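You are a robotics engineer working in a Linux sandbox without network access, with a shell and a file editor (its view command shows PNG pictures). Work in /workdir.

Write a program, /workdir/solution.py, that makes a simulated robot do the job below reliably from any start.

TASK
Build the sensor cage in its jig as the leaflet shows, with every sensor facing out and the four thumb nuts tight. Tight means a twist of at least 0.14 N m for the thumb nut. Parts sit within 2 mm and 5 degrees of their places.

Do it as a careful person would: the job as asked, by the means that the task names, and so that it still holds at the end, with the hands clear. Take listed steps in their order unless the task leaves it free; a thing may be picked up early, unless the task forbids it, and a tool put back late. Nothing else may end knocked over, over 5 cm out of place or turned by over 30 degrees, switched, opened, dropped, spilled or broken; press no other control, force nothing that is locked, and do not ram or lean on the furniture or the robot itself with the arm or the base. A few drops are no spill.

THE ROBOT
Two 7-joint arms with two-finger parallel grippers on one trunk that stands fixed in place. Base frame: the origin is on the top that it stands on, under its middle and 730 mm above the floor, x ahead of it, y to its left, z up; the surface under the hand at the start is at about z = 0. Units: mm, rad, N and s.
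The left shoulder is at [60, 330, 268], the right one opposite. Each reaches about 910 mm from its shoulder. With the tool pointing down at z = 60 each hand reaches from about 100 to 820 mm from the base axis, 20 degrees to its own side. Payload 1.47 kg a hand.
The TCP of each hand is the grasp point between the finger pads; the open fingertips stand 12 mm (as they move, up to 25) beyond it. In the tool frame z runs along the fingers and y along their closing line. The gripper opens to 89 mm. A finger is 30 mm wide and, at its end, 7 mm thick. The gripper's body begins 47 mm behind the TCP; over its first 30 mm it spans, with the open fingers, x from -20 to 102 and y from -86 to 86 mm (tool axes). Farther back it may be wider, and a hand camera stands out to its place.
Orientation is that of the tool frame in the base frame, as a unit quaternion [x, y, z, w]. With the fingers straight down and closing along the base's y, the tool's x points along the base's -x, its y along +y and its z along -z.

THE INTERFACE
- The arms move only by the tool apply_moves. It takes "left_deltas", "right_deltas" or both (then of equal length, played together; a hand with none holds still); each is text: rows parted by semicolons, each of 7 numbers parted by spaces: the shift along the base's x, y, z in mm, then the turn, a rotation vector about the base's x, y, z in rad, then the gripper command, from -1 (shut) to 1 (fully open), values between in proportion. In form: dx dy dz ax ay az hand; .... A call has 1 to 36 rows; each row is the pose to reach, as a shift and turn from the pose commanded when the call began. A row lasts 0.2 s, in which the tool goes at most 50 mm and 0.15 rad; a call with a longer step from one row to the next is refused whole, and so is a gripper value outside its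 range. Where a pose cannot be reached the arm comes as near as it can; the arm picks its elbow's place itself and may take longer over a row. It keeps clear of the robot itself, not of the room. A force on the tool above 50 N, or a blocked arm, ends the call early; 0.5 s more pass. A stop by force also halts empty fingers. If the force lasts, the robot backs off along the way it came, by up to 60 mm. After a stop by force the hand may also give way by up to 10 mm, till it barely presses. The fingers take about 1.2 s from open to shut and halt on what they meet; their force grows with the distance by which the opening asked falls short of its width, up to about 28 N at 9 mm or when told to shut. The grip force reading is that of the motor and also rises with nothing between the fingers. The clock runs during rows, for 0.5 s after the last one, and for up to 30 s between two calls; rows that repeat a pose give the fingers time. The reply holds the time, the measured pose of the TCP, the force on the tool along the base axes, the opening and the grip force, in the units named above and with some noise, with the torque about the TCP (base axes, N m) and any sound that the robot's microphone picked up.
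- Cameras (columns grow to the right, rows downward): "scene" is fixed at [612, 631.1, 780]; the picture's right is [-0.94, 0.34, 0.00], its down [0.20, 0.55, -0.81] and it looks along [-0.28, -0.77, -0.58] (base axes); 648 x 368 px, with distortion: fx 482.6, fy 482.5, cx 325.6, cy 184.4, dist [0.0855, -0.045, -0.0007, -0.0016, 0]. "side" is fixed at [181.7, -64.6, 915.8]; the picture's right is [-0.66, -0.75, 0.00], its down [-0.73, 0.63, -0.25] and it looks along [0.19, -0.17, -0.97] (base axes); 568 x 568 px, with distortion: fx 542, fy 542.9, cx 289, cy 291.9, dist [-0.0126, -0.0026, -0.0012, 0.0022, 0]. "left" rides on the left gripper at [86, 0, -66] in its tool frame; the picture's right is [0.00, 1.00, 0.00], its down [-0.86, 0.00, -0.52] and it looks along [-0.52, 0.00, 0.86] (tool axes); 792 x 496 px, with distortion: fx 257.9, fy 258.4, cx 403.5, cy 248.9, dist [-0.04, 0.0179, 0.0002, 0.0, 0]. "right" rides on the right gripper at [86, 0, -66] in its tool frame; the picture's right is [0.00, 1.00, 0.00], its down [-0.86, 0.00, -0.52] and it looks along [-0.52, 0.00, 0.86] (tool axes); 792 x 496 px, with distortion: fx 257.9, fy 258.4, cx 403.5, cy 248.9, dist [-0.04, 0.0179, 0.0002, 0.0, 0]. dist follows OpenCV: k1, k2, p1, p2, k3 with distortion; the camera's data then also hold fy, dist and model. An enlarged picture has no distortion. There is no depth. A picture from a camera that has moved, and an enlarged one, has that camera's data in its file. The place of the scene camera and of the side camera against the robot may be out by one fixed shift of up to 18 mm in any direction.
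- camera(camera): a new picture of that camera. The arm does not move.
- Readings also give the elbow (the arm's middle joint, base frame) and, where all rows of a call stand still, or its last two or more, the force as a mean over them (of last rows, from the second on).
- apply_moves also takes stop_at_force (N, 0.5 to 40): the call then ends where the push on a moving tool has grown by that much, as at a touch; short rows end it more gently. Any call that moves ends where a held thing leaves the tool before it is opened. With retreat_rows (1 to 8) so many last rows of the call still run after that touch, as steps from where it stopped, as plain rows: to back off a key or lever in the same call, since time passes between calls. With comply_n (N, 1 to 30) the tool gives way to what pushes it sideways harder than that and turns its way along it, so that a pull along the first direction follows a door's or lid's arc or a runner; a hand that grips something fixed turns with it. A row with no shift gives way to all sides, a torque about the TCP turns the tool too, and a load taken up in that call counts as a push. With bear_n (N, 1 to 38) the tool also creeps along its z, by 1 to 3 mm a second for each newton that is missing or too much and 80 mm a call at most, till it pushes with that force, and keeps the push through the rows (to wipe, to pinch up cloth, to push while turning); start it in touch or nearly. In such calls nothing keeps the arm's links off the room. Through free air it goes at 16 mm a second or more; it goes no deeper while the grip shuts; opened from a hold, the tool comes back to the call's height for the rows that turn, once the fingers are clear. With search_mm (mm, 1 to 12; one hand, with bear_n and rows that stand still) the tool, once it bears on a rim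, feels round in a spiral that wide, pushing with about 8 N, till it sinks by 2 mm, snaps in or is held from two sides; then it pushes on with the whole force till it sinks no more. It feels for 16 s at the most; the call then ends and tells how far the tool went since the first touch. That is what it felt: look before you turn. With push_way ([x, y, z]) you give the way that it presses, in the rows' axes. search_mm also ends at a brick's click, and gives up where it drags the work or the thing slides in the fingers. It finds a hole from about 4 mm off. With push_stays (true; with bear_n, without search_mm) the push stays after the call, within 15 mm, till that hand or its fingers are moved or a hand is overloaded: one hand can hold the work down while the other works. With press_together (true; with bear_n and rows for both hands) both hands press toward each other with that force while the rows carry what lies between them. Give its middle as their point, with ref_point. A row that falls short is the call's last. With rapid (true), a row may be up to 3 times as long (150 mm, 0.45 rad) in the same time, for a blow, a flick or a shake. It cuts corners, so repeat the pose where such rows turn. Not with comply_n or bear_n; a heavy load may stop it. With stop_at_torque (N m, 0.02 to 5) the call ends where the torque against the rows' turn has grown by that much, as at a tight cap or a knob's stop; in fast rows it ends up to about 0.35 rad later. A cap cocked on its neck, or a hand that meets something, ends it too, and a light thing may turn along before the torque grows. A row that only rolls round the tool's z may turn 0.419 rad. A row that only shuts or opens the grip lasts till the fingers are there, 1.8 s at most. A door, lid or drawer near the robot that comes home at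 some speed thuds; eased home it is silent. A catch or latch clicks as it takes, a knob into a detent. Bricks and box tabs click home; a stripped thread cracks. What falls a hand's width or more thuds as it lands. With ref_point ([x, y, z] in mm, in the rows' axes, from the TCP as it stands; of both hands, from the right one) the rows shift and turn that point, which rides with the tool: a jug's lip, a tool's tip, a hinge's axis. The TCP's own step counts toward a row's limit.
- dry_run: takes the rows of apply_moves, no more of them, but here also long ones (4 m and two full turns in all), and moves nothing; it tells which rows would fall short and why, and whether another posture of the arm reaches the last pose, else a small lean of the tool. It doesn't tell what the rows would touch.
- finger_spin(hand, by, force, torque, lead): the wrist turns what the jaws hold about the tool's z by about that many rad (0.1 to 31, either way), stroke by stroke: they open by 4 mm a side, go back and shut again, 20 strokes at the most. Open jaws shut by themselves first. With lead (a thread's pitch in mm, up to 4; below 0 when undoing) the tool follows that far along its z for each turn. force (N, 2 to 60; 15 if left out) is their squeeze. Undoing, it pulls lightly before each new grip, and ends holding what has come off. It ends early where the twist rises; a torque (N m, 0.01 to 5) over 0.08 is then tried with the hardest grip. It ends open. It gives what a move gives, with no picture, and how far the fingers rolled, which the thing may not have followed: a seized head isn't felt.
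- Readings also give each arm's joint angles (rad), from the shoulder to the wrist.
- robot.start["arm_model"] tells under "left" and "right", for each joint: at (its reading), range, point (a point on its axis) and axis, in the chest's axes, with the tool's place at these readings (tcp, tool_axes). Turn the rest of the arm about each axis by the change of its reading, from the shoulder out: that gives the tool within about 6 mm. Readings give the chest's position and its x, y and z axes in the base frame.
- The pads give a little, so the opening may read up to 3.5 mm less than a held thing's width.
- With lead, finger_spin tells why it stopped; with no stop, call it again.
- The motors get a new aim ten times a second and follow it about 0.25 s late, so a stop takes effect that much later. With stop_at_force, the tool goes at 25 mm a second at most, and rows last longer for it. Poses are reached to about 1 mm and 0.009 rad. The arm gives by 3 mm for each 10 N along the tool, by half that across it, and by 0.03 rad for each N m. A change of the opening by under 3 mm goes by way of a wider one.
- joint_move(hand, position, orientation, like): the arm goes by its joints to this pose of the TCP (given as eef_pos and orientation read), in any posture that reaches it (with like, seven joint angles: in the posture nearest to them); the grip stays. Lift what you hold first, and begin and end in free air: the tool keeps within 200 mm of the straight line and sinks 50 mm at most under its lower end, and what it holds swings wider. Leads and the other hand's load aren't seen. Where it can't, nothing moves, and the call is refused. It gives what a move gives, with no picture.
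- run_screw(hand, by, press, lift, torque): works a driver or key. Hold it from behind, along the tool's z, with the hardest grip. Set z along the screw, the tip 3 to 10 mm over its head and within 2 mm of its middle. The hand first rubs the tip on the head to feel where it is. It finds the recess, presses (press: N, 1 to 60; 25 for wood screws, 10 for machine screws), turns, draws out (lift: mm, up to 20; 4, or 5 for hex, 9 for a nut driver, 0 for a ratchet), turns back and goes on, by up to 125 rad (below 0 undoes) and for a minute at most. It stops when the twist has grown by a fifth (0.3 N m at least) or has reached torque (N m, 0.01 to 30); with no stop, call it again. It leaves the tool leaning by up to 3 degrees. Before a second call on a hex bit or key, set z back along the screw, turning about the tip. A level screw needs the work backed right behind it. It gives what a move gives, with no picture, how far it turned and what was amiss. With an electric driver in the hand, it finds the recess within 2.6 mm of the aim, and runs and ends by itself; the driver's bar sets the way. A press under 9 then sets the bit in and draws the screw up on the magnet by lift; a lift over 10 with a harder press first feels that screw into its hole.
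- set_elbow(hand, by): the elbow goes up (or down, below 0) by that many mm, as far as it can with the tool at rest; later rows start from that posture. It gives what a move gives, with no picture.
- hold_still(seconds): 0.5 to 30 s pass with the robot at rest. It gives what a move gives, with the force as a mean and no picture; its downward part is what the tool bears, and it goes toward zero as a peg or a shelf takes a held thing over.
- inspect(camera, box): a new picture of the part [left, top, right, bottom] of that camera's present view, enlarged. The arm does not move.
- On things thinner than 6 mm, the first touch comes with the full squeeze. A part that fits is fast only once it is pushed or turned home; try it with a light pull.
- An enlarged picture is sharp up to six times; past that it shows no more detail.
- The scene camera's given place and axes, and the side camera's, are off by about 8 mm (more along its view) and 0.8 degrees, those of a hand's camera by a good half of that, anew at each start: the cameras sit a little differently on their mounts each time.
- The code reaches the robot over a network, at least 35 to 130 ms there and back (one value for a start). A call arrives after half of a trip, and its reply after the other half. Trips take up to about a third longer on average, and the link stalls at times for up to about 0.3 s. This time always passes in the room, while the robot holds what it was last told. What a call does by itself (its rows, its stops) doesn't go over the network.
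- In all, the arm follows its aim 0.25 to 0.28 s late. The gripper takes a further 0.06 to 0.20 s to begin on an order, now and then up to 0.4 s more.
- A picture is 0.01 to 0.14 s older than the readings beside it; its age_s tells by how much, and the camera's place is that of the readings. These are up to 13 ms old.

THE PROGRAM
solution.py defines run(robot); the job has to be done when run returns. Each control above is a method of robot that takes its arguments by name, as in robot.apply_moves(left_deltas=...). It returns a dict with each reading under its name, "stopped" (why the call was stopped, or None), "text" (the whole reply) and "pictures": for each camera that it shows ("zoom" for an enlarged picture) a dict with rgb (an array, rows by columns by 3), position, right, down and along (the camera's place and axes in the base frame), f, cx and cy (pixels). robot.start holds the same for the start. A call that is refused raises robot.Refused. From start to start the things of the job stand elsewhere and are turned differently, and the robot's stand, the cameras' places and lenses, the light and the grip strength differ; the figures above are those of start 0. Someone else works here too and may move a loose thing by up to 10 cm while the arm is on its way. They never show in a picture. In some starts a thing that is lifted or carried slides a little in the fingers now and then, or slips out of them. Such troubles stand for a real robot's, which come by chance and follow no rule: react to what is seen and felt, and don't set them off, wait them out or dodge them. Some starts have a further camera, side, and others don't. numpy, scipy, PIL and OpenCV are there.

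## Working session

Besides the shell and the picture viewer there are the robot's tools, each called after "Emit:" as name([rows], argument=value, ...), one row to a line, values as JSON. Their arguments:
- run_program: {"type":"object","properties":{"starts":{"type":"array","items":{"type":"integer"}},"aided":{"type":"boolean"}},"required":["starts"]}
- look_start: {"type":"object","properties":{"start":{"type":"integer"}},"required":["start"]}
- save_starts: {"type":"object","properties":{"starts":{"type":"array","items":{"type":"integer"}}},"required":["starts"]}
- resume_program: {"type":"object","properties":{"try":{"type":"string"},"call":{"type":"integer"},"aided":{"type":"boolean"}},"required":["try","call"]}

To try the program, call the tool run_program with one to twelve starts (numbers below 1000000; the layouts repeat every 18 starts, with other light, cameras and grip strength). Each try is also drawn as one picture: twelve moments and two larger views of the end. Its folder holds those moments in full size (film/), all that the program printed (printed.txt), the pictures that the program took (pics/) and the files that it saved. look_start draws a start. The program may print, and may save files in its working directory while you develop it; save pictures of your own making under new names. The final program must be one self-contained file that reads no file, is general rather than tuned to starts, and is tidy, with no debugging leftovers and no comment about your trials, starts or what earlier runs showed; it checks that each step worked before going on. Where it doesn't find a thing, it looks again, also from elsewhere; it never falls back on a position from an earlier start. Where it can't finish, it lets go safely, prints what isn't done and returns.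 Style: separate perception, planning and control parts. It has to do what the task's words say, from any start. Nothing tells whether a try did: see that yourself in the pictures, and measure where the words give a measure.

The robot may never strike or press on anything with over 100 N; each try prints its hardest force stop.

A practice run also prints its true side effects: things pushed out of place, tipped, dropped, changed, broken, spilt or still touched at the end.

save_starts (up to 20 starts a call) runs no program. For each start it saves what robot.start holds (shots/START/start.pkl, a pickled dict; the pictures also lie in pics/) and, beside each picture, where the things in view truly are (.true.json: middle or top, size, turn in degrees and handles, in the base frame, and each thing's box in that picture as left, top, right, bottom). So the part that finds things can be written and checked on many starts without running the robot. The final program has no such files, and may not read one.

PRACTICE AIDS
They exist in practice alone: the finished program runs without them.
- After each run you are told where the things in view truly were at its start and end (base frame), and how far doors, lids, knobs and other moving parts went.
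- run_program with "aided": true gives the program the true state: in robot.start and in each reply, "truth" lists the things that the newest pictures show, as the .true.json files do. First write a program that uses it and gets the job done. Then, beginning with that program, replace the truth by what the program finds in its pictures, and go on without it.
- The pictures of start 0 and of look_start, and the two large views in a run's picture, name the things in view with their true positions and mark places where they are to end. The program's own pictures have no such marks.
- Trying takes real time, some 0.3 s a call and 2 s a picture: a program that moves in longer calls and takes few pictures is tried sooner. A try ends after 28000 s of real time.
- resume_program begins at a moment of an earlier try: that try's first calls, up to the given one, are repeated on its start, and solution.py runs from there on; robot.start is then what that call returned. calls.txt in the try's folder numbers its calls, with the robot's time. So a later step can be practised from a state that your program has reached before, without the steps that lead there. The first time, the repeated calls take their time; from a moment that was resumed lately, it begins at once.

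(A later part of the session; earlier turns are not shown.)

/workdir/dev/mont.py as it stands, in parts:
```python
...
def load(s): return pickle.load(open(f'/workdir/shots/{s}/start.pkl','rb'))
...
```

View /workdir/dev/m_side.png

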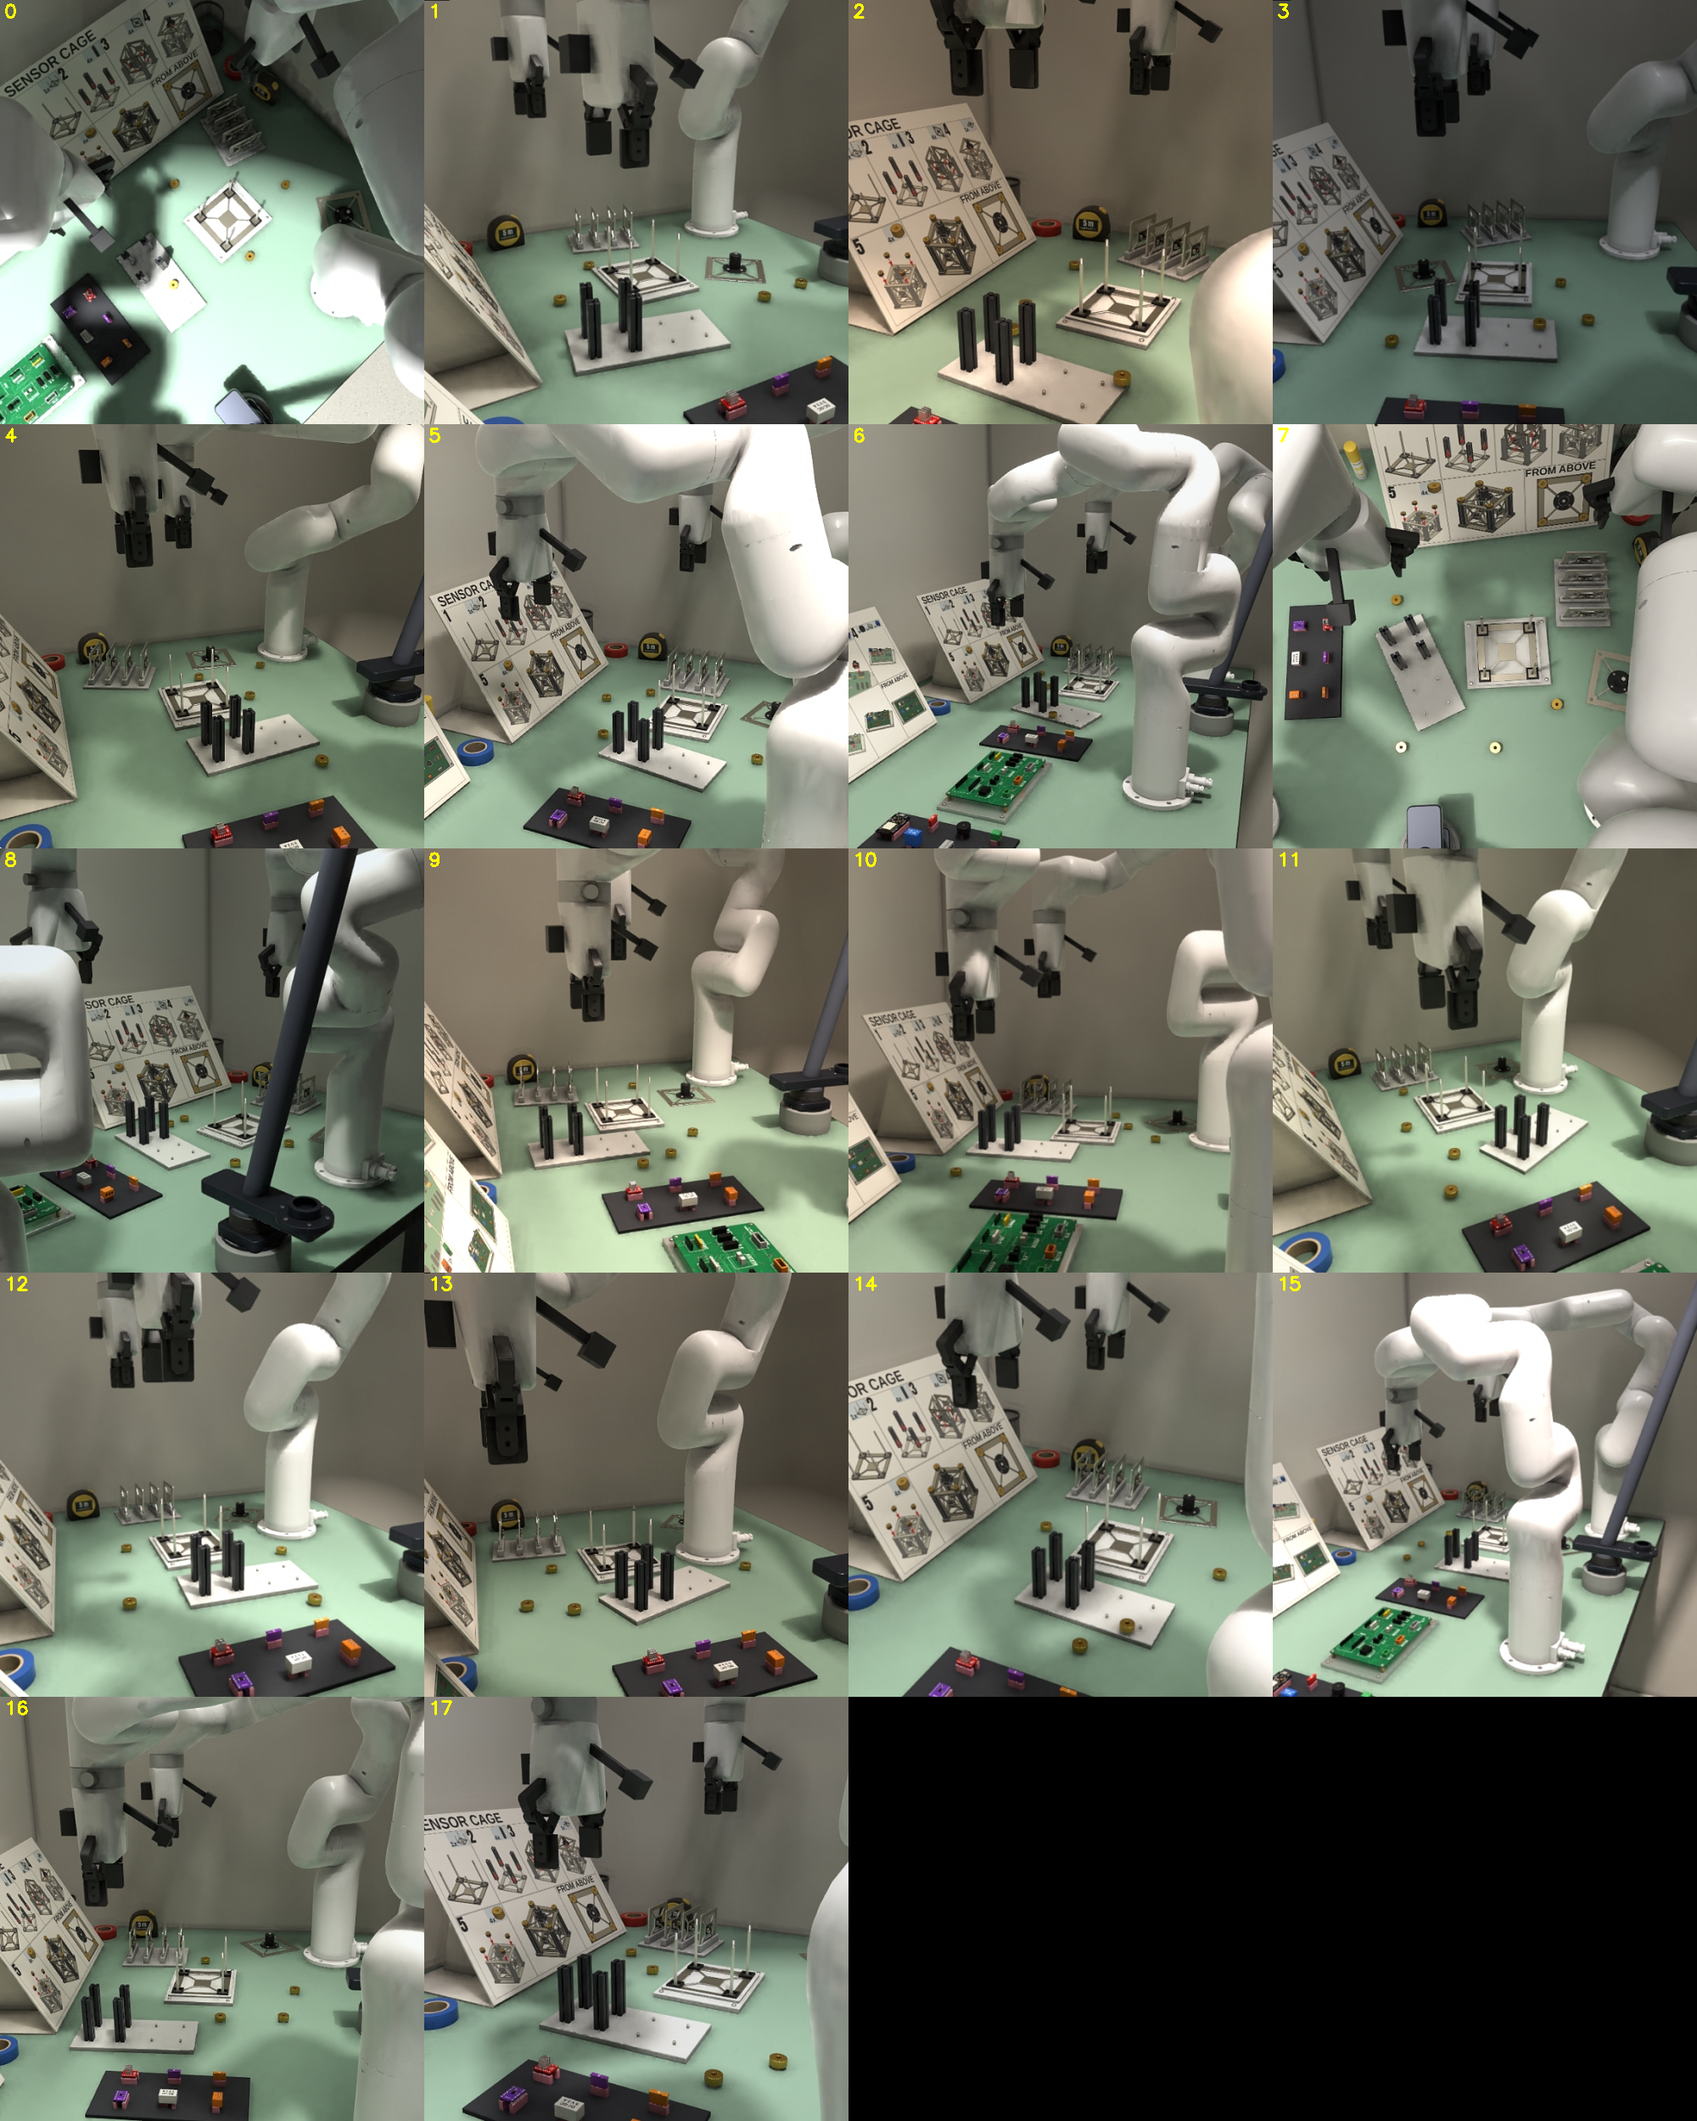

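```bash
cd /workdir; cat > dev/truth.py <<'EOF'
import json,glob
def truth(s):
    seen={}
    for f in sorted(glob.glob(f'/workdir/shots/{s}/pics/*.true.json')):
        for t in json.load(open(f))['things']:
            t={k:v for k,v in t.items() if k!='box'}
            seen[json.dumps(t)]=t
    return list(seen.values())
if __name__=='__main__':
    names=set()
    for s in range(18):
        T=truth(s)
        print('---',s)
        by={}
        for t in T: by.setdefault(t['name'],[]).append(t); names.add((t['name'],tuple(t['size'])))
        for n in sorted(by):
            if n in('motor driver module','purple blade fuse'): continue
            print('  ',n,' '.join(f"({t['centre'][0]:.0f},{t['centre'][1]:.0f},{t['centre'][2]:.0f}|{t['yaw']:.0f},{t['tilt']})" for t in by[n]))
    print(names)
EOF
python3 dev/truth.py
```

```text
--- 0
   corner post (353,-25,46|-93,0) (350,-72,46|-93,0) (405,-27,46|-93,0) (402,-75,46|-93,0)
   peg board (330,-47,12|-93,0)
   sensor panel (432,-389,41|-103,2) (468,-397,41|-103,2) (503,-405,41|-103,2) (538,-413,41|-103,2)
   slip ring panel (168,-457,17|148,0)
   thumb nut (303,-63,15|-73,7) (482,-214,6|-40,0) (309,-406,6|-105,0) (240,-229,6|71,0)
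--- 1
   corner post (446,41,46|-100,0) (438,-6,46|-100,0) (498,32,46|-100,0) (489,-15,46|-100,0)
   peg board (421,21,12|-100,0)
   sensor panel (268,-352,41|-102,2) (303,-359,41|-102,2) (338,-367,41|-102,2) (373,-374,41|-102,2)
   slip ring panel (160,-117,17|-127,0)
   tape measure (516,-435,33|-170,1)
   thumb nut (491,-134,6|-54,0) (401,-244,6|123,0) (107,-6,6|-5,0) (196,3,6|-80,0)
--- 2
   corner post (386,80,46|-92,0) (384,32,46|-92,0) (438,77,46|-92,0) (436,29,46|-92,0)
   panel rack (341,-375,10|-105,0)
   peg board (363,56,12|-92,0)
   sensor panel (286,-360,41|-105,2) (321,-369,41|-105,2) (356,-378,41|-105,2) (390,-388,41|-105,2)
   slip ring panel (185,-357,17|173,0)
   tape measure (516,-435,33|-170,1)
   thumb nut (266,23,14|-105,0) (468,-102,6|115,0) (445,-29,6|-85,0) (475,-277,6|-133,0)
--- 3
   corner post (358,49,46|-90,0) (358,1,46|-90,0) (410,49,46|-90,0) (410,1,46|-90,0)
   peg board (336,25,12|-90,0)
   sensor panel (305,-405,41|-64,2) (337,-389,41|-64,2) (369,-373,41|-64,2) (402,-357,41|-64,2)
   slip ring panel (479,-172,17|-158,0)
   thumb nut (181,-30,6|-53,0) (217,-150,6|-177,0) (258,1,14|171,0) (476,51,6|-92,0)
--- 4
   cage base (336,-150,52|-90,0)
   corner post (307,34,46|-85,0) (311,-14,46|-85,0) (359,38,46|-85,0) (363,-10,46|-85,0)
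   panel rack (467,-312,10|-110,0)
   sensor panel (413,-292,41|-110,2) (447,-304,41|-110,2) (481,-317,41|-110,2) (515,-329,41|-110,2)
   slip ring panel (246,-350,17|-96,0)
   tape measure (516,-435,33|-170,1)
   thumb nut (231,-138,6|-45,0) (304,-252,6|-82,0) (206,92,6|-110,0) (150,-265,6|-156,0)
--- 5
   corner post (355,39,46|-100,0) (346,-9,46|-100,0) (406,29,46|-100,0) (398,-18,46|-100,0)
   insulating tape (636,130,10|165,0)
   panel rack (370,-318,10|-89,0)
   sensor panel (312,-319,41|-89,2) (348,-318,41|-89,2) (384,-318,41|-89,2) (420,-317,41|-89,2)
   slip ring panel (171,-224,17|-15,0)
   tape measure (516,-435,33|-170,1)
   thumb nut (443,-226,6|146,0) (520,-165,6|173,0) (459,-19,6|-145,0) (174,-39,6|133,0)
--- 6
   corner post (388,60,46|-105,0) (375,13,46|-105,0) (438,46,46|-105,0) (426,0,46|-105,0)
   gyro module (407,242,15|-90,0)
   sensor panel (321,-312,41|-92,2) (357,-313,41|-92,2) (393,-315,41|-92,2) (429,-316,41|-92,2)
   slip ring panel (197,-377,17|-86,0)
   thumb nut (437,-120,6|3,0) (503,-219,6|33,0) (496,-166,6|-37,0) (353,85,14|-136,0)
--- 7
   corner post (320,46,46|-67,0) (339,2,46|-67,0) (368,67,46|-67,0) (387,22,46|-67,0)
   panel rack (448,-302,10|-93,0)
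   peg board (309,16,12|-67,0)
   sensor panel (391,-300,41|-93,2) (427,-301,41|-93,2) (463,-303,41|-93,2) (499,-305,41|-93,2)
   slip ring panel (269,-355,17|164,0)
   tape measure (516,-435,33|-170,1)
   thumb nut (232,-234,6|153,0) (170,51,6|85,0) (161,-117,6|0,0) (451,58,6|147,0)
--- 8
   cage base (336,-350,52|-90,0)
   corner post (420,-146,46|-97,0) (414,-194,46|-97,0) (471,-152,46|-97,0) (466,-200,46|-97,0)
   gyro module (407,42,15|-90,0)
   sensor panel (327,-563,41|-83,2) (362,-558,41|-83,2) (398,-554,41|-83,2) (434,-549,41|-83,2)
   slip ring panel (167,-468,17|-167,0)
   thumb nut (474,-303,6|66,0) (214,-350,6|-106,0) (227,-208,6|157,0) (472,-258,6|-152,0)
--- 9
   corner post (460,21,46|-89,0) (461,-27,46|-89,0) (512,22,46|-89,0) (513,-26,46|-89,0)
   peg board (439,-3,12|-89,0)
   sensor panel (418,-301,41|-95,2) (454,-305,41|-95,2) (490,-308,41|-95,2) (526,-312,41|-95,2)
   slip ring panel (168,-228,17|0,0)
   thumb nut (361,84,6|-159,0) (268,-317,6|-69,0) (303,60,6|37,0) (231,-17,6|111,0)
--- 10
   corner post (462,-183,46|-90,0) (461,-231,46|-90,0) (514,-183,46|-90,0) (513,-231,46|-90,0)
   gyro module (407,42,15|-90,0)
   sensor panel (413,-530,41|-94,2) (449,-532,41|-94,2) (485,-534,41|-94,2) (521,-537,41|-94,2)
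   slip ring panel (145,-462,17|-130,0)
   thumb nut (288,-487,6|-178,0) (520,-56,6|80,0) (189,-314,6|100,0) (252,-398,6|24,0)
--- 11
   corner post (204,-104,46|-67,0) (223,-149,46|-67,0) (252,-84,46|-67,0) (270,-129,46|-67,0)
   gyro module (357,92,15|-90,0)
   sensor panel (282,-508,41|-86,2) (318,-506,41|-86,2) (354,-504,41|-86,2) (390,-501,41|-86,2)
   slip ring panel (99,-449,17|178,0)
   thumb nut (349,-144,6|98,0) (388,-57,6|-18,0) (398,-263,6|-64,0) (364,-416,6|121,0)
--- 12
   corner post (273,-108,46|-93,0) (270,-156,46|-93,0) (324,-111,46|-93,0) (322,-159,46|-93,0)
   panel rack (321,-543,10|-88,0)
   sensor panel (264,-545,41|-88,2) (300,-544,41|-88,2) (336,-542,41|-88,2) (372,-541,41|-88,2)
   slip ring panel (109,-465,17|148,0)
   tape measure (466,-585,33|-170,1)
   thumb nut (433,-125,6|-81,0) (182,-39,6|-151,0) (403,-337,6|-2,0) (135,-219,6|86,0)
--- 13
   cage leaflet (593,-338,133|-91,0)
   corner post (220,-169,46|-71,0) (235,-214,46|-71,0) (269,-152,46|-71,0) (284,-198,46|-71,0)
   panel rack (389,-478,10|-96,0)
   sensor panel (332,-472,41|-96,2) (368,-476,41|-96,2) (404,-480,41|-96,2) (440,-484,41|-96,2)
   slip ring panel (6,-526,17|-130,0)
   tape measure (416,-635,33|-170,1)
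   thumb nut (366,-350,6|-20,0) (31,-238,6|-100,0) (427,-224,6|168,0) (362,-188,6|-126,0)
--- 14
   corner post (344,26,46|-93,0) (342,-22,46|-93,0) (396,23,46|-93,0) (394,-25,46|-93,0)
   insulating tape (616,-430,10|110,0)
   panel rack (434,-341,10|-88,0)
   sensor panel (377,-343,41|-88,2) (413,-342,41|-88,2) (449,-340,41|-88,2) (485,-339,41|-88,2)
   slip ring panel (274,-335,17|-79,0)
   tape measure (516,-435,33|-170,1)
   thumb nut (177,-141,6|47,0) (259,42,14|-2,0) (480,-161,6|128,0) (303,94,6|-26,0)
--- 15
   corner post (323,55,46|-88,0) (325,7,46|-88,0) (375,57,46|-88,0) (377,9,46|-88,0)
   insulating tape (636,130,10|165,0)
   sensor panel (386,-320,41|-93,2) (422,-322,41|-93,2) (458,-324,41|-93,2) (494,-325,41|-93,2)
   slip ring panel (150,-176,17|44,0)
   thumb nut (500,-29,6|100,0) (491,61,6|26,0) (466,-127,6|102,0) (440,-73,6|-73,0)
--- 16
   corner post (448,78,46|-88,0) (449,30,46|-88,0) (500,80,46|-88,0) (501,32,46|-88,0)
   panel rack (457,-295,10|-86,0)
   peg board (427,54,12|-88,0)
   sensor panel (400,-299,41|-86,2) (436,-297,41|-86,2) (471,-294,41|-86,2) (507,-292,41|-86,2)
   slip ring panel (200,-390,17|-58,0)
   tape measure (516,-435,33|-170,1)
   thumb nut (289,-14,6|152,0) (343,-275,6|-180,0) (177,-24,6|149,0) (151,-138,6|122,0)
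--- 17
   corner post (412,-37,46|-89,0) (413,-85,46|-89,0) (464,-36,46|-89,0) (465,-84,46|-89,0)
   peg board (390,-61,12|-89,0)
   sensor panel (402,-427,41|-93,2) (438,-429,41|-93,2) (474,-431,41|-93,2) (510,-433,41|-93,2)
   slip ring panel (168,-456,17|122,0)
   tape measure (516,-535,33|-170,1)
   thumb nut (444,-261,6|75,0) (246,8,6|-64,0) (192,-57,6|-103,0) (518,-327,6|-97,0)
{('tape measure', (72.0, 32.0, 67.0)), ('gyro module', (21.0, 16.0, 10.0)), ('purple blade fuse', (5.0, 19.0, 19.0)), ('corner post', (15.0, 15.0, 76.0)), ('cage leaflet', (420.0, 193.0, 265.0)), ('thumb nut', (20.0, 19.0, 12.0)), ('cage base', (110.0, 110.0, 87.0)), ('slip ring panel', (106.0, 106.0, 34.0)), ('sensor panel', (79.0, 7.0, 70.0)), ('insulating tape', (62.0, 62.0, 19.0)), ('peg board', (96.0, 204.0, 24.0)), ('panel rack', (104.0, 140.0, 20.0)), ('motor driver module', (21.0, 16.0, 21.0))}
```

```bash
cd /workdir; cat > dev/base.py <<'EOF'
import numpy as np, cv2, pickle, math
from scipy.spatial.transform import Rotation as Rot

DOWN = np.array([[-1., 0, 0], [0, 1, 0], [0, 0, -1]])
def rz(a): return Rot.from_rotvec([0, 0, a]).as_matrix()
def ry(a): return Rot.from_rotvec([0, a, 0]).as_matrix()
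def rx(a): return Rot.from_rotvec([a, 0, 0]).as_matrix()
def down(yaw=0., pitch=0.): return rz(yaw) @ ry(-pitch) @ DOWN

class Arm:
    def __init__(s, robot, side):
        s.robot, s.side = robot, side
        s.grip = 1.0
        s.take(robot.start)
    def take(s, r):
        s.r = r
        s.p = np.array(r[s.side + '_eef_pos'], float)
        s.R = Rot.from_quat(r[s.side + '_orientation']).as_matrix()
        return r
    def rows(s, rows, **kw):
        txt = '; '.join(' '.join(f'{v:.4f}' for v in row) for row in rows)
        return s.take(s.robot.apply_moves(**{s.side + '_deltas': txt}, **kw))
    def go(s, p=None, R=None, grip=None, step=40, **kw):
        if grip is not None: s.grip = grip
        while True:
            d = np.zeros(3) if p is None else np.array(p, float) - s.p
            w = np.zeros(3) if R is None else Rot.from_matrix(R @ s.R.T).as_rotvec()
            n = max(1, math.ceil(np.linalg.norm(d) / step), math.ceil(np.linalg.norm(w) / 0.13))
            m = min(n, 34)
            rows = [[*(d * k / n), *(w * k / n), s.grip] for k in range(1, m + 1)]
            rows += [rows[-1]] * 2
            r = s.rows(rows, **kw)
            if m == n or r['stopped']: return r
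    def cam_to(s, cam_pos, R):
        return s.go(np.array(cam_pos) - R @ np.array([86, 0, -66.]), R)
EOF
cat dev/base.py > solution.py; cat >> solution.py <<'EOF'

def run(robot):
    L, R = Arm(robot, 'left'), Arm(robot, 'right')
    r = L.go([350, 300, 330])
    print(r['text']); print(list(r), list(r['pictures']))
    r = R.go([520, -170, 300], down(0, 0.45))
    print(r['text'])
    r = robot.camera(camera='right')
    print(r['text']); print(list(r), list(r['pictures']))
    for box in ([200,60,400,200],[400,60,600,200],[200,180,400,320],[400,180,600,320],[130,0,660,340]):
        r = robot.inspect(camera='right', box=box)
        print(r['text']); print({k: (v.shape if k == 'rgb' else v) for k, v in r['pictures']['zoom'].items()})
EOF
```

```text
(no output)
```

Emit:
run_program(starts=[4])

```text
start 4: the program ran to its end; ended at 6 s after 8 calls; force stops 0; side effects: none; picture: runs/002_start4/film.png
truly, at the start (base frame, mm): corner post middle [307.0, 34.0, 46.0], turned -85.0 degrees; sensor panel middle [413.0, -292.0, 41.0], turned -110.0 degrees; corner post middle [311.0, -14.0, 46.0], turned -85.0 degrees; sensor panel middle [447.0, -304.0, 41.0], turned -110.0 degrees; corner post middle [359.0, 38.0, 46.0], turned -85.0 degrees; sensor panel middle [481.0, -317.0, 41.0], turned -110.0 degrees; corner post middle [363.0, -10.0, 46.0], turned -85.0 degrees; sensor panel middle [515.0, -329.0, 41.0], turned -110.0 degrees; slip ring panel middle [246.0, -350.0, 17.0], turned -96.0 degrees; thumb nut middle [231.0, -138.0, 6.0], turned -45.0 degrees; thumb nut middle [304.0, -252.0, 6.0], turned -82.0 degrees; thumb nut middle [206.0, 92.0, 6.0], turned -110.0 degrees; thumb nut middle [150.0, -265.0, 6.0], turned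 -156.0 degrees; panel rack middle [467.0, -312.0, 10.0], turned -110.0 degrees; cage base middle [336.0, -150.0, 52.0], turned -90.0 degrees; tape measure middle [516.0, -435.0, 33.0], turned -170.0 degrees
truly, at the end (base frame, mm): corner post middle [307.0, 34.0, 46.0], turned -85.0 degrees; sensor panel middle [413.0, -292.0, 41.0], turned -110.0 degrees; corner post middle [311.0, -14.0, 46.0], turned -85.0 degrees; sensor panel middle [447.0, -304.0, 41.0], turned -110.0 degrees; corner post middle [359.0, 38.0, 46.0], turned -85.0 degrees; sensor panel middle [481.0, -317.0, 41.0], turned -110.0 degrees; corner post middle [363.0, -10.0, 46.0], turned -85.0 degrees; sensor panel middle [515.0, -329.0, 41.0], turned -110.0 degrees; slip ring panel middle [246.0, -350.0, 17.0], turned -96.0 degrees; thumb nut middle [231.0, -138.0, 6.0], turned -45.0 degrees; thumb nut middle [304.0, -252.0, 6.0], turned -82.0 degrees; thumb nut middle [206.0, 92.0, 6.0], turned -110.0 degrees; thumb nut middle [150.0, -265.0, 6.0], turned -156.0 degrees; cage leaflet middle [685.0, -148.0, 133.0], turned -86.0 degrees; voltage regulator middle [341.0, 242.0, 20.0], turned 0.0 degrees; gyro module middle [407.0, 242.0, 15.0], turned -90.0 degrees
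s allow a turn about the tool's z of", 'chest position', 'chest axes', 'pictures'] []
time: 5.3
left_eef_pos: [349.5, 299.4, 329.9]
left_orientation: [0.0, 1.0, 0.0, 0.0]
left_contact_force: [0.0, 0.5, 0.7]
left_mean force: [-0.03, 0.19, -0.06]
left_ft_torque: [-0.02, 0.0, 0.02]
left_width: 88.8
left_grasp_force: 0.1
left_joint angles: [0.239, -0.646, -0.094, 2.313, -0.056, 1.471, -2.972]
left_elbow: [-71.4, 367.5, 535.9]
right_eef_pos: [518.1, -173.3, 299.7]
right_orientation: [-0.001, 0.975, 0.002, 0.222]
right_contact_force: [-1.0, -0.7, -0.6]
right_mean force: [0.93, 0.09, 0.12]
right_ft_torque: [0.01, 0.0, 0.01]
right_width: 88.6
right_grasp_force: 0.1
right_joint angles: [-1.211, -1.14, 1.094, 2.182, 1.124, 1.258, 2.73]
right_elbow: [13.6, -73.5, 410.3]
right joints allow a turn about the tool's z of: [0.349, -6.283]
chest position: [-0.2, -0.2, 268.2]
chest axes: [[1.0, 0.0, 0.0], [0.0, 1.0, 0.0], [0.0, 0.0, 1.0]]
taken
['stopped', 'text', 'taken', 'pictures'] ['right']
3.46 times; it has an f, cx and cy of its own
{'position': array([ 411. , -173.8,  322.2]), 'right': array([-0.0027,  1.    ,  0.004 ]), 'down': array([ 0.5472, -0.002 ,  0.837 ]), 'along': array([ 0.837 ,  0.0044, -0.5472]), 'f': 891.6, 'cx': 761.7, 'cy': 667.0, 'age_s': 0.086, 'rgb': (498, 792, 3)}
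3.46 times; it has an f, cx and cy of its own
{'position': array([ 411. , -173.8,  322.2]), 'right': array([-0.0026,  1.    ,  0.0041]), 'down': array([ 0.5473, -0.0021,  0.8369]), 'along': array([ 0.8369,  0.0044, -0.5473]), 'f': 891.6, 'cx': 54.6, 'cy': 667.0, 'age_s': 0.102, 'rgb': (498, 792, 3)}
3.50 times; it has an f, cx and cy of its own
{'position': array([ 411. , -173.8,  322.2]), 'right': array([-0.0026,  1.    ,  0.0041]), 'down': array([ 0.5473, -0.0021,  0.8369]), 'along': array([ 0.8369,  0.0044, -0.5473]), 'f': 901.8, 'cx': 764.9, 'cy': 245.2, 'age_s': 0.085, 'rgb': (498, 792, 3)}
3.50 times; it has an f, cx and cy of its own
{'position': array([ 411. , -173.8,  322.2]), 'right': array([-0.0026,  1.    ,  0.0041]), 'down': array([ 0.5474, -0.0021,  0.8369]), 'along': array([ 0.8369,  0.0044, -0.5474]), 'f': 902.3, 'cx': 51.6, 'cy': 245.3, 'age_s': 0.078, 'rgb': (498, 792, 3)}
1.44 times; it has an f, cx and cy of its own
{'position': array([ 411. , -173.8,  322.2]), 'right': array([-0.0026,  1.    ,  0.0042]), 'down': array([ 0.5474, -0.0021,  0.8369]), 'along': array([ 0.8369,  0.0045, -0.5474]), 'f': 370.2, 'cx': 408.3, 'cy': 364.8, 'age_s': 0.094, 'rgb': (498, 792, 3)}
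```

```bash
cd /workdir; ls -R runs/002_start4; cat runs/002_start4/calls.txt; head -c 2500 runs/002_start4/printed.txt
```

```text
runs/002_start4:
calls.txt
film
film.png
pics
printed.txt
solution.py

runs/002_start4/film:
00_0s.png
01_0s.png
02_0s.png
03_5s.png
04_5s.png
05_5s.png
06_5s.png
07_5s.png
08_5s.png
09_6s.png
10_6s.png
11_6s.png

runs/002_start4/pics:
000_left.json
000_left.png
000_right.json
000_right.png
000_scene.json
000_scene.png
000_side.json
000_side.png
004_right.json
004_right.png
005_zoom.json
005_zoom.png
006_zoom.json
006_zoom.png
007_zoom.json
007_zoom.png
008_zoom.json
008_zoom.png
009_zoom.json
009_zoom.png
1 2.9 s apply_moves
2 5.3 s apply_moves
3 5.4 s camera
4 5.6 s inspect
5 5.8 s inspect
6 5.9 s inspect
7 6.1 s inspect
8 6.2 s inspect
time: 2.9
left_eef_pos: [349.3, 299.7, 329.9]
left_orientation: [-0.001, 1.0, 0.0, 0.0]
left_contact_force: [0.0, -0.5, 0.1]
left_mean force: [-0.34, 0.49, 0.07]
left_ft_torque: [-0.03, 0.02, -0.03]
left_width: 88.8
left_grasp_force: 0.1
left_joint angles: [0.237, -0.646, -0.094, 2.314, -0.056, 1.471, -2.972]
left_elbow: [-69.3, 365.6, 535.3]
right_eef_pos: [322.7, -331.3, 296.1]
right_orientation: [-0.001, 1.0, 0.0, 0.0]
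right_contact_force: [0.2, 0.4, 0.2]
right_mean force: [-0.13, 0.01, 0.07]
right_ft_torque: [-0.02, -0.04, -0.01]
right_width: 88.6
right_grasp_force: 0.1
right_joint angles: [-1.117, -1.093, 0.656, 2.428, 0.578, 1.682, 2.436]
right_elbow: [-17.9, -99.9, 438.3]
left joints allow a turn about the tool's z of: [1.571, -6.283]
chest position: [-0.2, -0.2, 268.2]
chest axes: [[1.0, 0.0, 0.0], [0.0, 1.0, 0.0], [0.0, 0.0, 1.0]]
['stopped', 'text', 'time', 'left_eef_pos', 'left_orientation', 'left_contact_force', 'left_mean force', 'left_ft_torque', 'left_width', 'left_grasp_force', 'left_joint angles', 'left_elbow', 'right_eef_pos', 'right_orientation', 'right_contact_force', 'right_mean force', 'right_ft_torque', 'right_width', 'right_grasp_force', 'right_joint angles', 'right_elbow', "left joints allow a turn about the tool's z of", 'chest position', 'chest axes', 'pictures'] []
time: 5.3
left_eef_pos: [349.5, 299.4, 329.9]
left_orientation: [0.0, 1.0, 0.0, 0.0]
left_contact_force: [0.0, 0.5, 0.7]
left_mean force: [-0.03, 0.19, -0.06]
left_ft_torque: [-0.02, 0.0, 0.02]
left_width: 88.8
left_grasp_force: 0.1
left_joint angles: [0.239, -0.646, -0.094, 2.313, -0.056, 1.471, -2.972]
left_elbow: [-71.4, 367.5, 535.9]
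right_eef_pos: [518.1, -173.3, 299.7]
right_orientation: [-0.001, 0.975, 0.002, 0.222]
right_contact_force: [-1.0, -0.7, -0.6]
right_mean force: [0.93, 0.09, 0.12]
right_ft_torque: [0.01, 0.0, 0.01]
right_width: 88.6
right_grasp_force: 0.1
right_joint angles: [-1.211, -1.14, 1.094, 2.182, 1.124, 1.258, 2.73]
right_elbow: [13.6, -73.5, 410.3]
right joints allow a turn about the tool's z of: [0.349, -6.283]
chest position: [-0.2, -0.2, 268.2]
chest axes: [[1.0, 0.0, 0.0], [0.0, 1.0, 0.0], [0.0, 0.0, 1.0]]
taken
['stopped', 'text', 'taken', 'pictures'] ['right']
3.46 times; it has an f, cx and cy of its own
{'position': array([ 411. , -173.8,  322.2]), 'right': array([-0.0027,  1.    ,  0.004 ]), 'down': array([ 0.5472, -0.002 ,  0.837 ]), 'along': array([ 0.837 ,  0.0044, -0.5472]), 'f': 891.6, 'cx': 761.7, 'cy': 667.0, 'age_s': 0.086, 
```

View /workdir/runs/002_start4/pics/004_right.png

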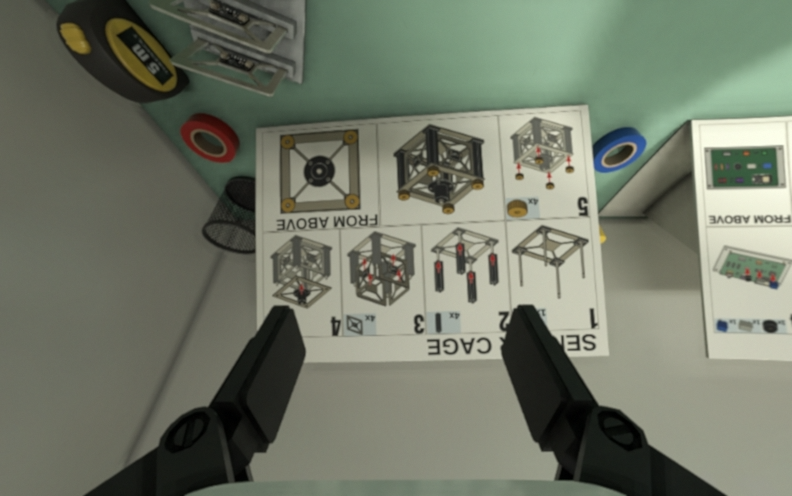

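```bash
cd /workdir; python3 -c "
import cv2,numpy as np
I=[cv2.imread(f'runs/002_start4/pics/00{i}_zoom.png') for i in (5,6,7,8)]
cv2.imwrite('dev/v.png',np.vstack([np.hstack(I[:2]),np.hstack(I[2:])]))"
```

```text
(no output)
```

View /workdir/dev/v.png

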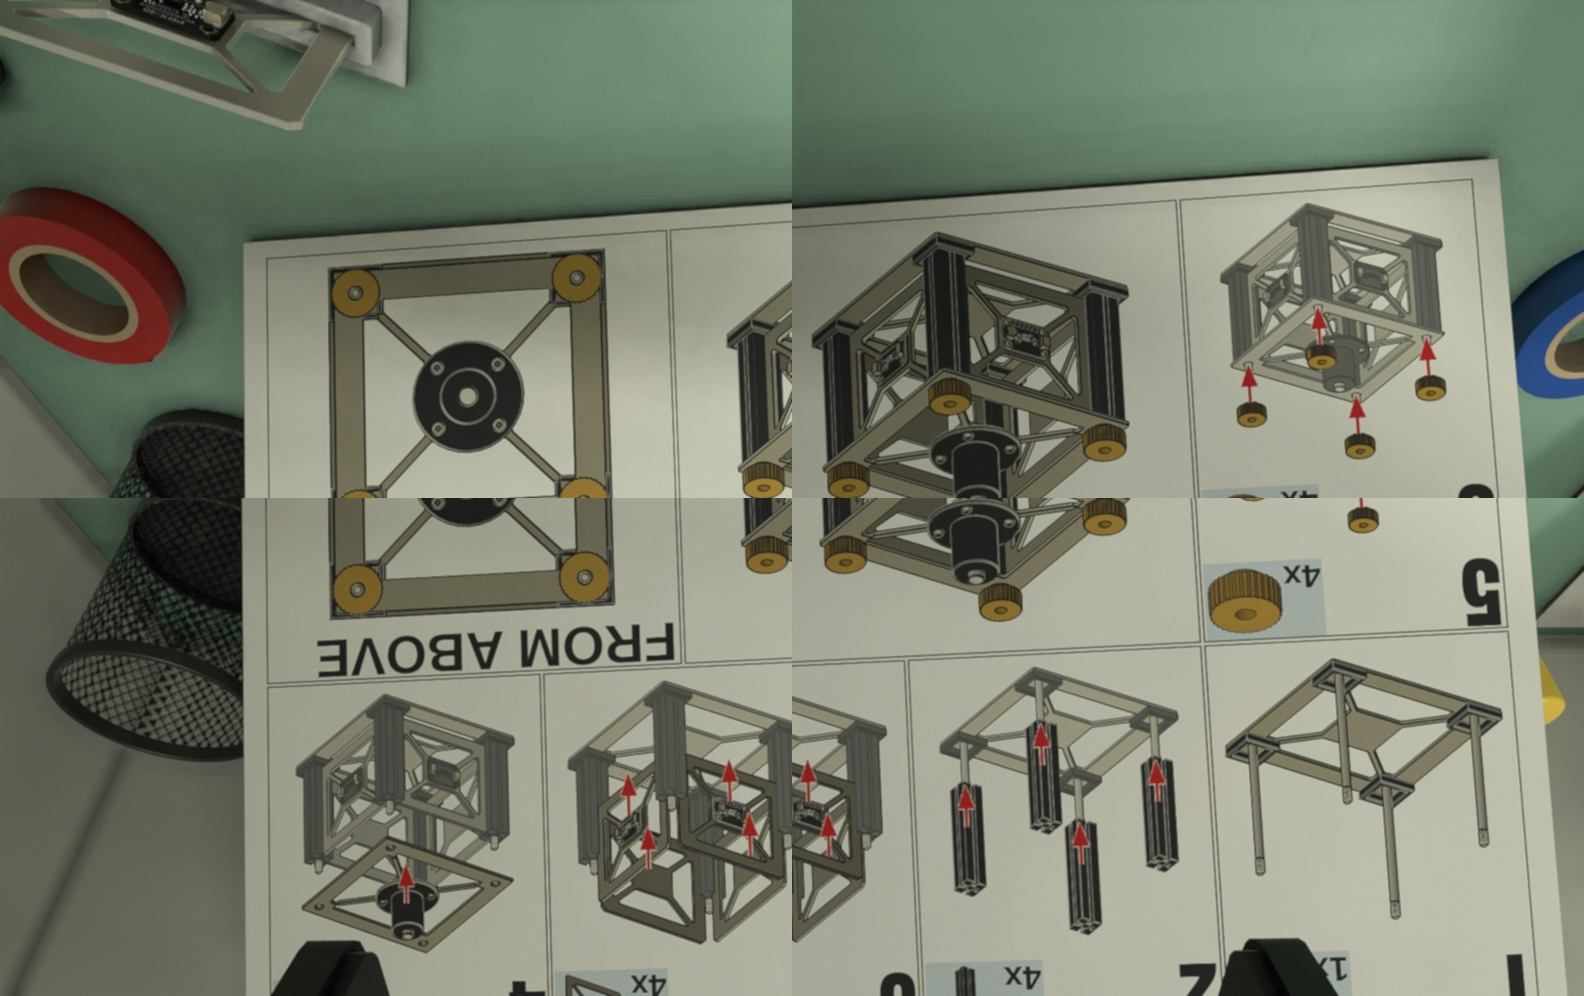

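```bash
cd /workdir; cat >> dev/base.py <<'EOF'

def proj(pic, P):
    d = np.atleast_2d(P) - pic['position']
    x, y, z = d @ pic['right'], d @ pic['down'], d @ pic['along']
    x, y = x / z, y / z
    if 'dist' in pic:
        k1, k2, p1, p2, k3 = pic['dist']
        r2 = x * x + y * y
        f = 1 + k1 * r2 + k2 * r2 ** 2 + k3 * r2 ** 3
        x, y = x * f + 2 * p1 * x * y + p2 * (r2 + 2 * x * x), y * f + p1 * (r2 + 2 * y * y) + 2 * p2 * x * y
    return np.stack([pic['f'] * x + pic['cx'], pic.get('fy', pic['f']) * y + pic['cy']], -1)

def look_pose(target, dist, yaw, elev):
    """camera looks at target from dist, heading yaw, elev below the horizon"""
    pitch = math.radians(58.9) - elev
    R = down(yaw, pitch)
    along = R @ np.array([-0.5166, 0, 0.8562])
    return np.array(target) - along * dist, R
def zoom_at(robot, side, pic, P, w):
    u, v = proj(pic, P)[0]
    h = w * 496 / 792
    return robot.inspect(camera=side, box=[int(max(0,u - w / 2)), int(max(0,v - h / 2)), int(min(792,u + w / 2)), int(min(496,v + h / 2))])
EOF
cat dev/base.py > solution.py; cat >> solution.py <<'EOF'

def run(robot):
    L, R = Arm(robot, 'left'), Arm(robot, 'right')
    r = L.go([350, 400, 330])
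    def view(p, yaw, pitch, targets):
        Rm = down(yaw, pitch)
        r = R.go(p, Rm)
        print(r['right_eef_pos'], r['right_orientation'], r['right_joint angles'], r['stopped'])
        pic = robot.camera(camera='right')['pictures']['right']
        for P, w in targets:
            zoom_at(robot, 'right', pic, np.array(P, float), w)
    # jig from above
    view([336+86-20, -150, 135], 0, 0, [([336,-150,15],230), ([291,-105,15],110), ([381,-195,15],110), ([381,-105,95],110)])
    # jig from the side
    view([290, -150, 130], 0, 0.35, [([336,-150,40],300), ([291,-105,15],110), ([291,-105,90],110)])
    # posts from above
    view([335+86-20, 12, 135], 0, 0, [([335,12,84],260), ([359,38,84],110), ([311,-14,84],110)])
    view([270, 12, 130], 0, 0.35, [([335,12,40],260), ([311,-14,15],110),([260,12,10],200)])
    # rack
    R.go([400,-292,200])
    view([380, -280, 130], -0.3, 0.2, [([413,-292,41],200), ([413,-292,41],110)])
    view([464, -311, 140], 1.2, 0.0, [([464,-311,41],330)])
    view([470, -290, 150], 2.8, 0.0, [([464,-311,41],330), ([413,-292,41],200)])
    R.go([400,-292,220], down(0.3))
    # slip ring
    view([246+86-20, -350, 100], 0.3, 0, [([246,-350,10],260)])
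    view([304+40, -252, 50], 0.3, 0, [([304,-252,6],110)])
    R.go([400,-292,220], down(0.))
EOF
```

```text
(no output)
```

Emit:
run_program(starts=[4])

```text
start 4: the program ran to its end; ended at 36 s after 42 calls; force stops 0; side effects: none; picture: runs/003_start4/film.png
truly, at the start (base frame, mm): corner post middle [307.0, 34.0, 46.0], turned -85.0 degrees; sensor panel middle [413.0, -292.0, 41.0], turned -110.0 degrees; corner post middle [311.0, -14.0, 46.0], turned -85.0 degrees; sensor panel middle [447.0, -304.0, 41.0], turned -110.0 degrees; corner post middle [359.0, 38.0, 46.0], turned -85.0 degrees; sensor panel middle [481.0, -317.0, 41.0], turned -110.0 degrees; corner post middle [363.0, -10.0, 46.0], turned -85.0 degrees; sensor panel middle [515.0, -329.0, 41.0], turned -110.0 degrees; slip ring panel middle [246.0, -350.0, 17.0], turned -96.0 degrees; thumb nut middle [231.0, -138.0, 6.0], turned -45.0 degrees; thumb nut middle [304.0, -252.0, 6.0], turned -82.0 degrees; thumb nut middle [206.0, 92.0, 6.0], turned -110.0 degrees; thumb nut middle [150.0, -265.0, 6.0], turned -156.0 degrees; panel rack middle [467.0, -312.0, 10.0], turned -110.0 degrees; cage base middle [336.0, -150.0, 52.0], turned -90.0 degrees; tape measure middle [516.0, -435.0, 33.0], turned -170.0 degrees
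truly, at the end (base frame, mm): corner post middle [307.0, 34.0, 46.0], turned -85.0 degrees; sensor panel middle [413.0, -292.0, 41.0], turned -110.0 degrees; corner post middle [311.0, -14.0, 46.0], turned -85.0 degrees; sensor panel middle [447.0, -304.0, 41.0], turned -110.0 degrees; corner post middle [359.0, 38.0, 46.0], turned -85.0 degrees; sensor panel middle [481.0, -317.0, 41.0], turned -110.0 degrees; corner post middle [363.0, -10.0, 46.0], turned -85.0 degrees; sensor panel middle [515.0, -329.0, 41.0], turned -110.0 degrees; slip ring panel middle [246.0, -350.0, 17.0], turned -96.0 degrees; thumb nut middle [231.0, -138.0, 6.0], turned -45.0 degrees; thumb nut middle [304.0, -252.0, 6.0], turned -82.0 degrees; thumb nut middle [206.0, 92.0, 6.0], turned -110.0 degrees; thumb nut middle [150.0, -265.0, 6.0], turned -156.0 degrees; panel rack middle [467.0, -312.0, 10.0], turned -110.0 degrees; cage base middle [336.0, -150.0, 52.0], turned -90.0 degrees; tape measure middle [516.0, -435.0, 33.0], turned -170.0 degrees
[399.9, -153.3, 134.4] [-0.001, 1.0, 0.0, 0.0] [-1.075, -1.127, 1.332, 2.396, 1.1, 1.4, 2.798] None
[307.9, -149.5, 133.4] [0.003, 0.989, 0.0, 0.149] [-0.389, -1.405, 1.204, 2.838, 1.208, 1.223, 3.035] None
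[340.4, -93.1, 131.7] [-0.001, 0.995, -0.002, 0.097] [-0.623, -1.208, 1.3, 2.578, 1.162, 1.21, 3.063] None
[340.3, -93.8, 132.0] [-0.001, 0.995, -0.001, 0.098] [-0.621, -1.208, 1.299, 2.581, 1.166, 1.21, 3.061] None
[378.5, -279.6, 130.3] [0.15, 0.984, -0.013, 0.099] [-0.927, -1.103, 1.168, 2.761, 1.091, 1.087, 2.859] None
[465.5, -312.2, 139.1] [-0.566, 0.825, -0.002, 0.002] [-1.386, -0.483, 1.375, 2.384, 0.597, 0.946, 1.529] None
[468.5, -289.4, 149.3] [0.985, -0.172, 0.002, 0.002] [-1.07, -0.22, 1.148, 2.377, 0.257, 0.869, 0.248] None
[311.7, -350.8, 100.4] [-0.15, 0.989, -0.001, 0.001] [-1.066, -1.049, 1.082, 2.88, 0.974, 1.182, 2.023] None
[344.0, -249.8, 50.2] [-0.151, 0.989, -0.001, 0.001] [-1.011, -0.991, 1.447, 2.758, 1.223, 1.08, 2.262] None
```

```bash
cd /workdir; cat > dev/m.py <<'EOF'
#!/usr/bin/env python3
# usage: m.py cols scale files...
import sys,cv2,numpy as np,os
cols=int(sys.argv[1]); sc=float(sys.argv[2]); T=[]
for f in sys.argv[3:]:
    im=cv2.imread(f)
    if sc!=1: im=cv2.resize(im,None,fx=sc,fy=sc,interpolation=cv2.INTER_AREA)
    cv2.putText(im,os.path.basename(f)[:-4],(5,16),0,0.5,(0,255,255),1)
    T.append(im)
h=max(t.shape[0] for t in T); w=max(t.shape[1] for t in T)
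T=[np.pad(t,((0,h-t.shape[0]),(0,w-t.shape[1]),(0,0))) for t in T]
while len(T)%cols: T.append(np.zeros_like(T[0]))
cv2.imwrite('/workdir/dev/v.png',np.vstack([np.hstack(T[i:i+cols]) for i in range(0,len(T),cols)]))
EOF
chmod +x dev/m.py; ls runs/003_start4/pics/*.png | xargs -n1 basename | tr '\n' ' '; cd runs/003_start4/pics; ../../../dev/m.py 2 1 $(ls *.png | sed -n '5,10p')
```

```text
000_left.png 000_right.png 000_scene.png 000_side.png 004_right.png 005_zoom.png 006_zoom.png 007_zoom.png 008_zoom.png 010_right.png 011_zoom.png 012_zoom.png 013_zoom.png 015_right.png 016_zoom.png 017_zoom.png 018_zoom.png 021_right.png 022_zoom.png 023_zoom.png 024_zoom.png 027_right.png 028_zoom.png 029_zoom.png 032_right.png 033_zoom.png 035_right.png 036_zoom.png 037_zoom.png 041_right.png 042_zoom.png 044_right.png 045_zoom.png 
```

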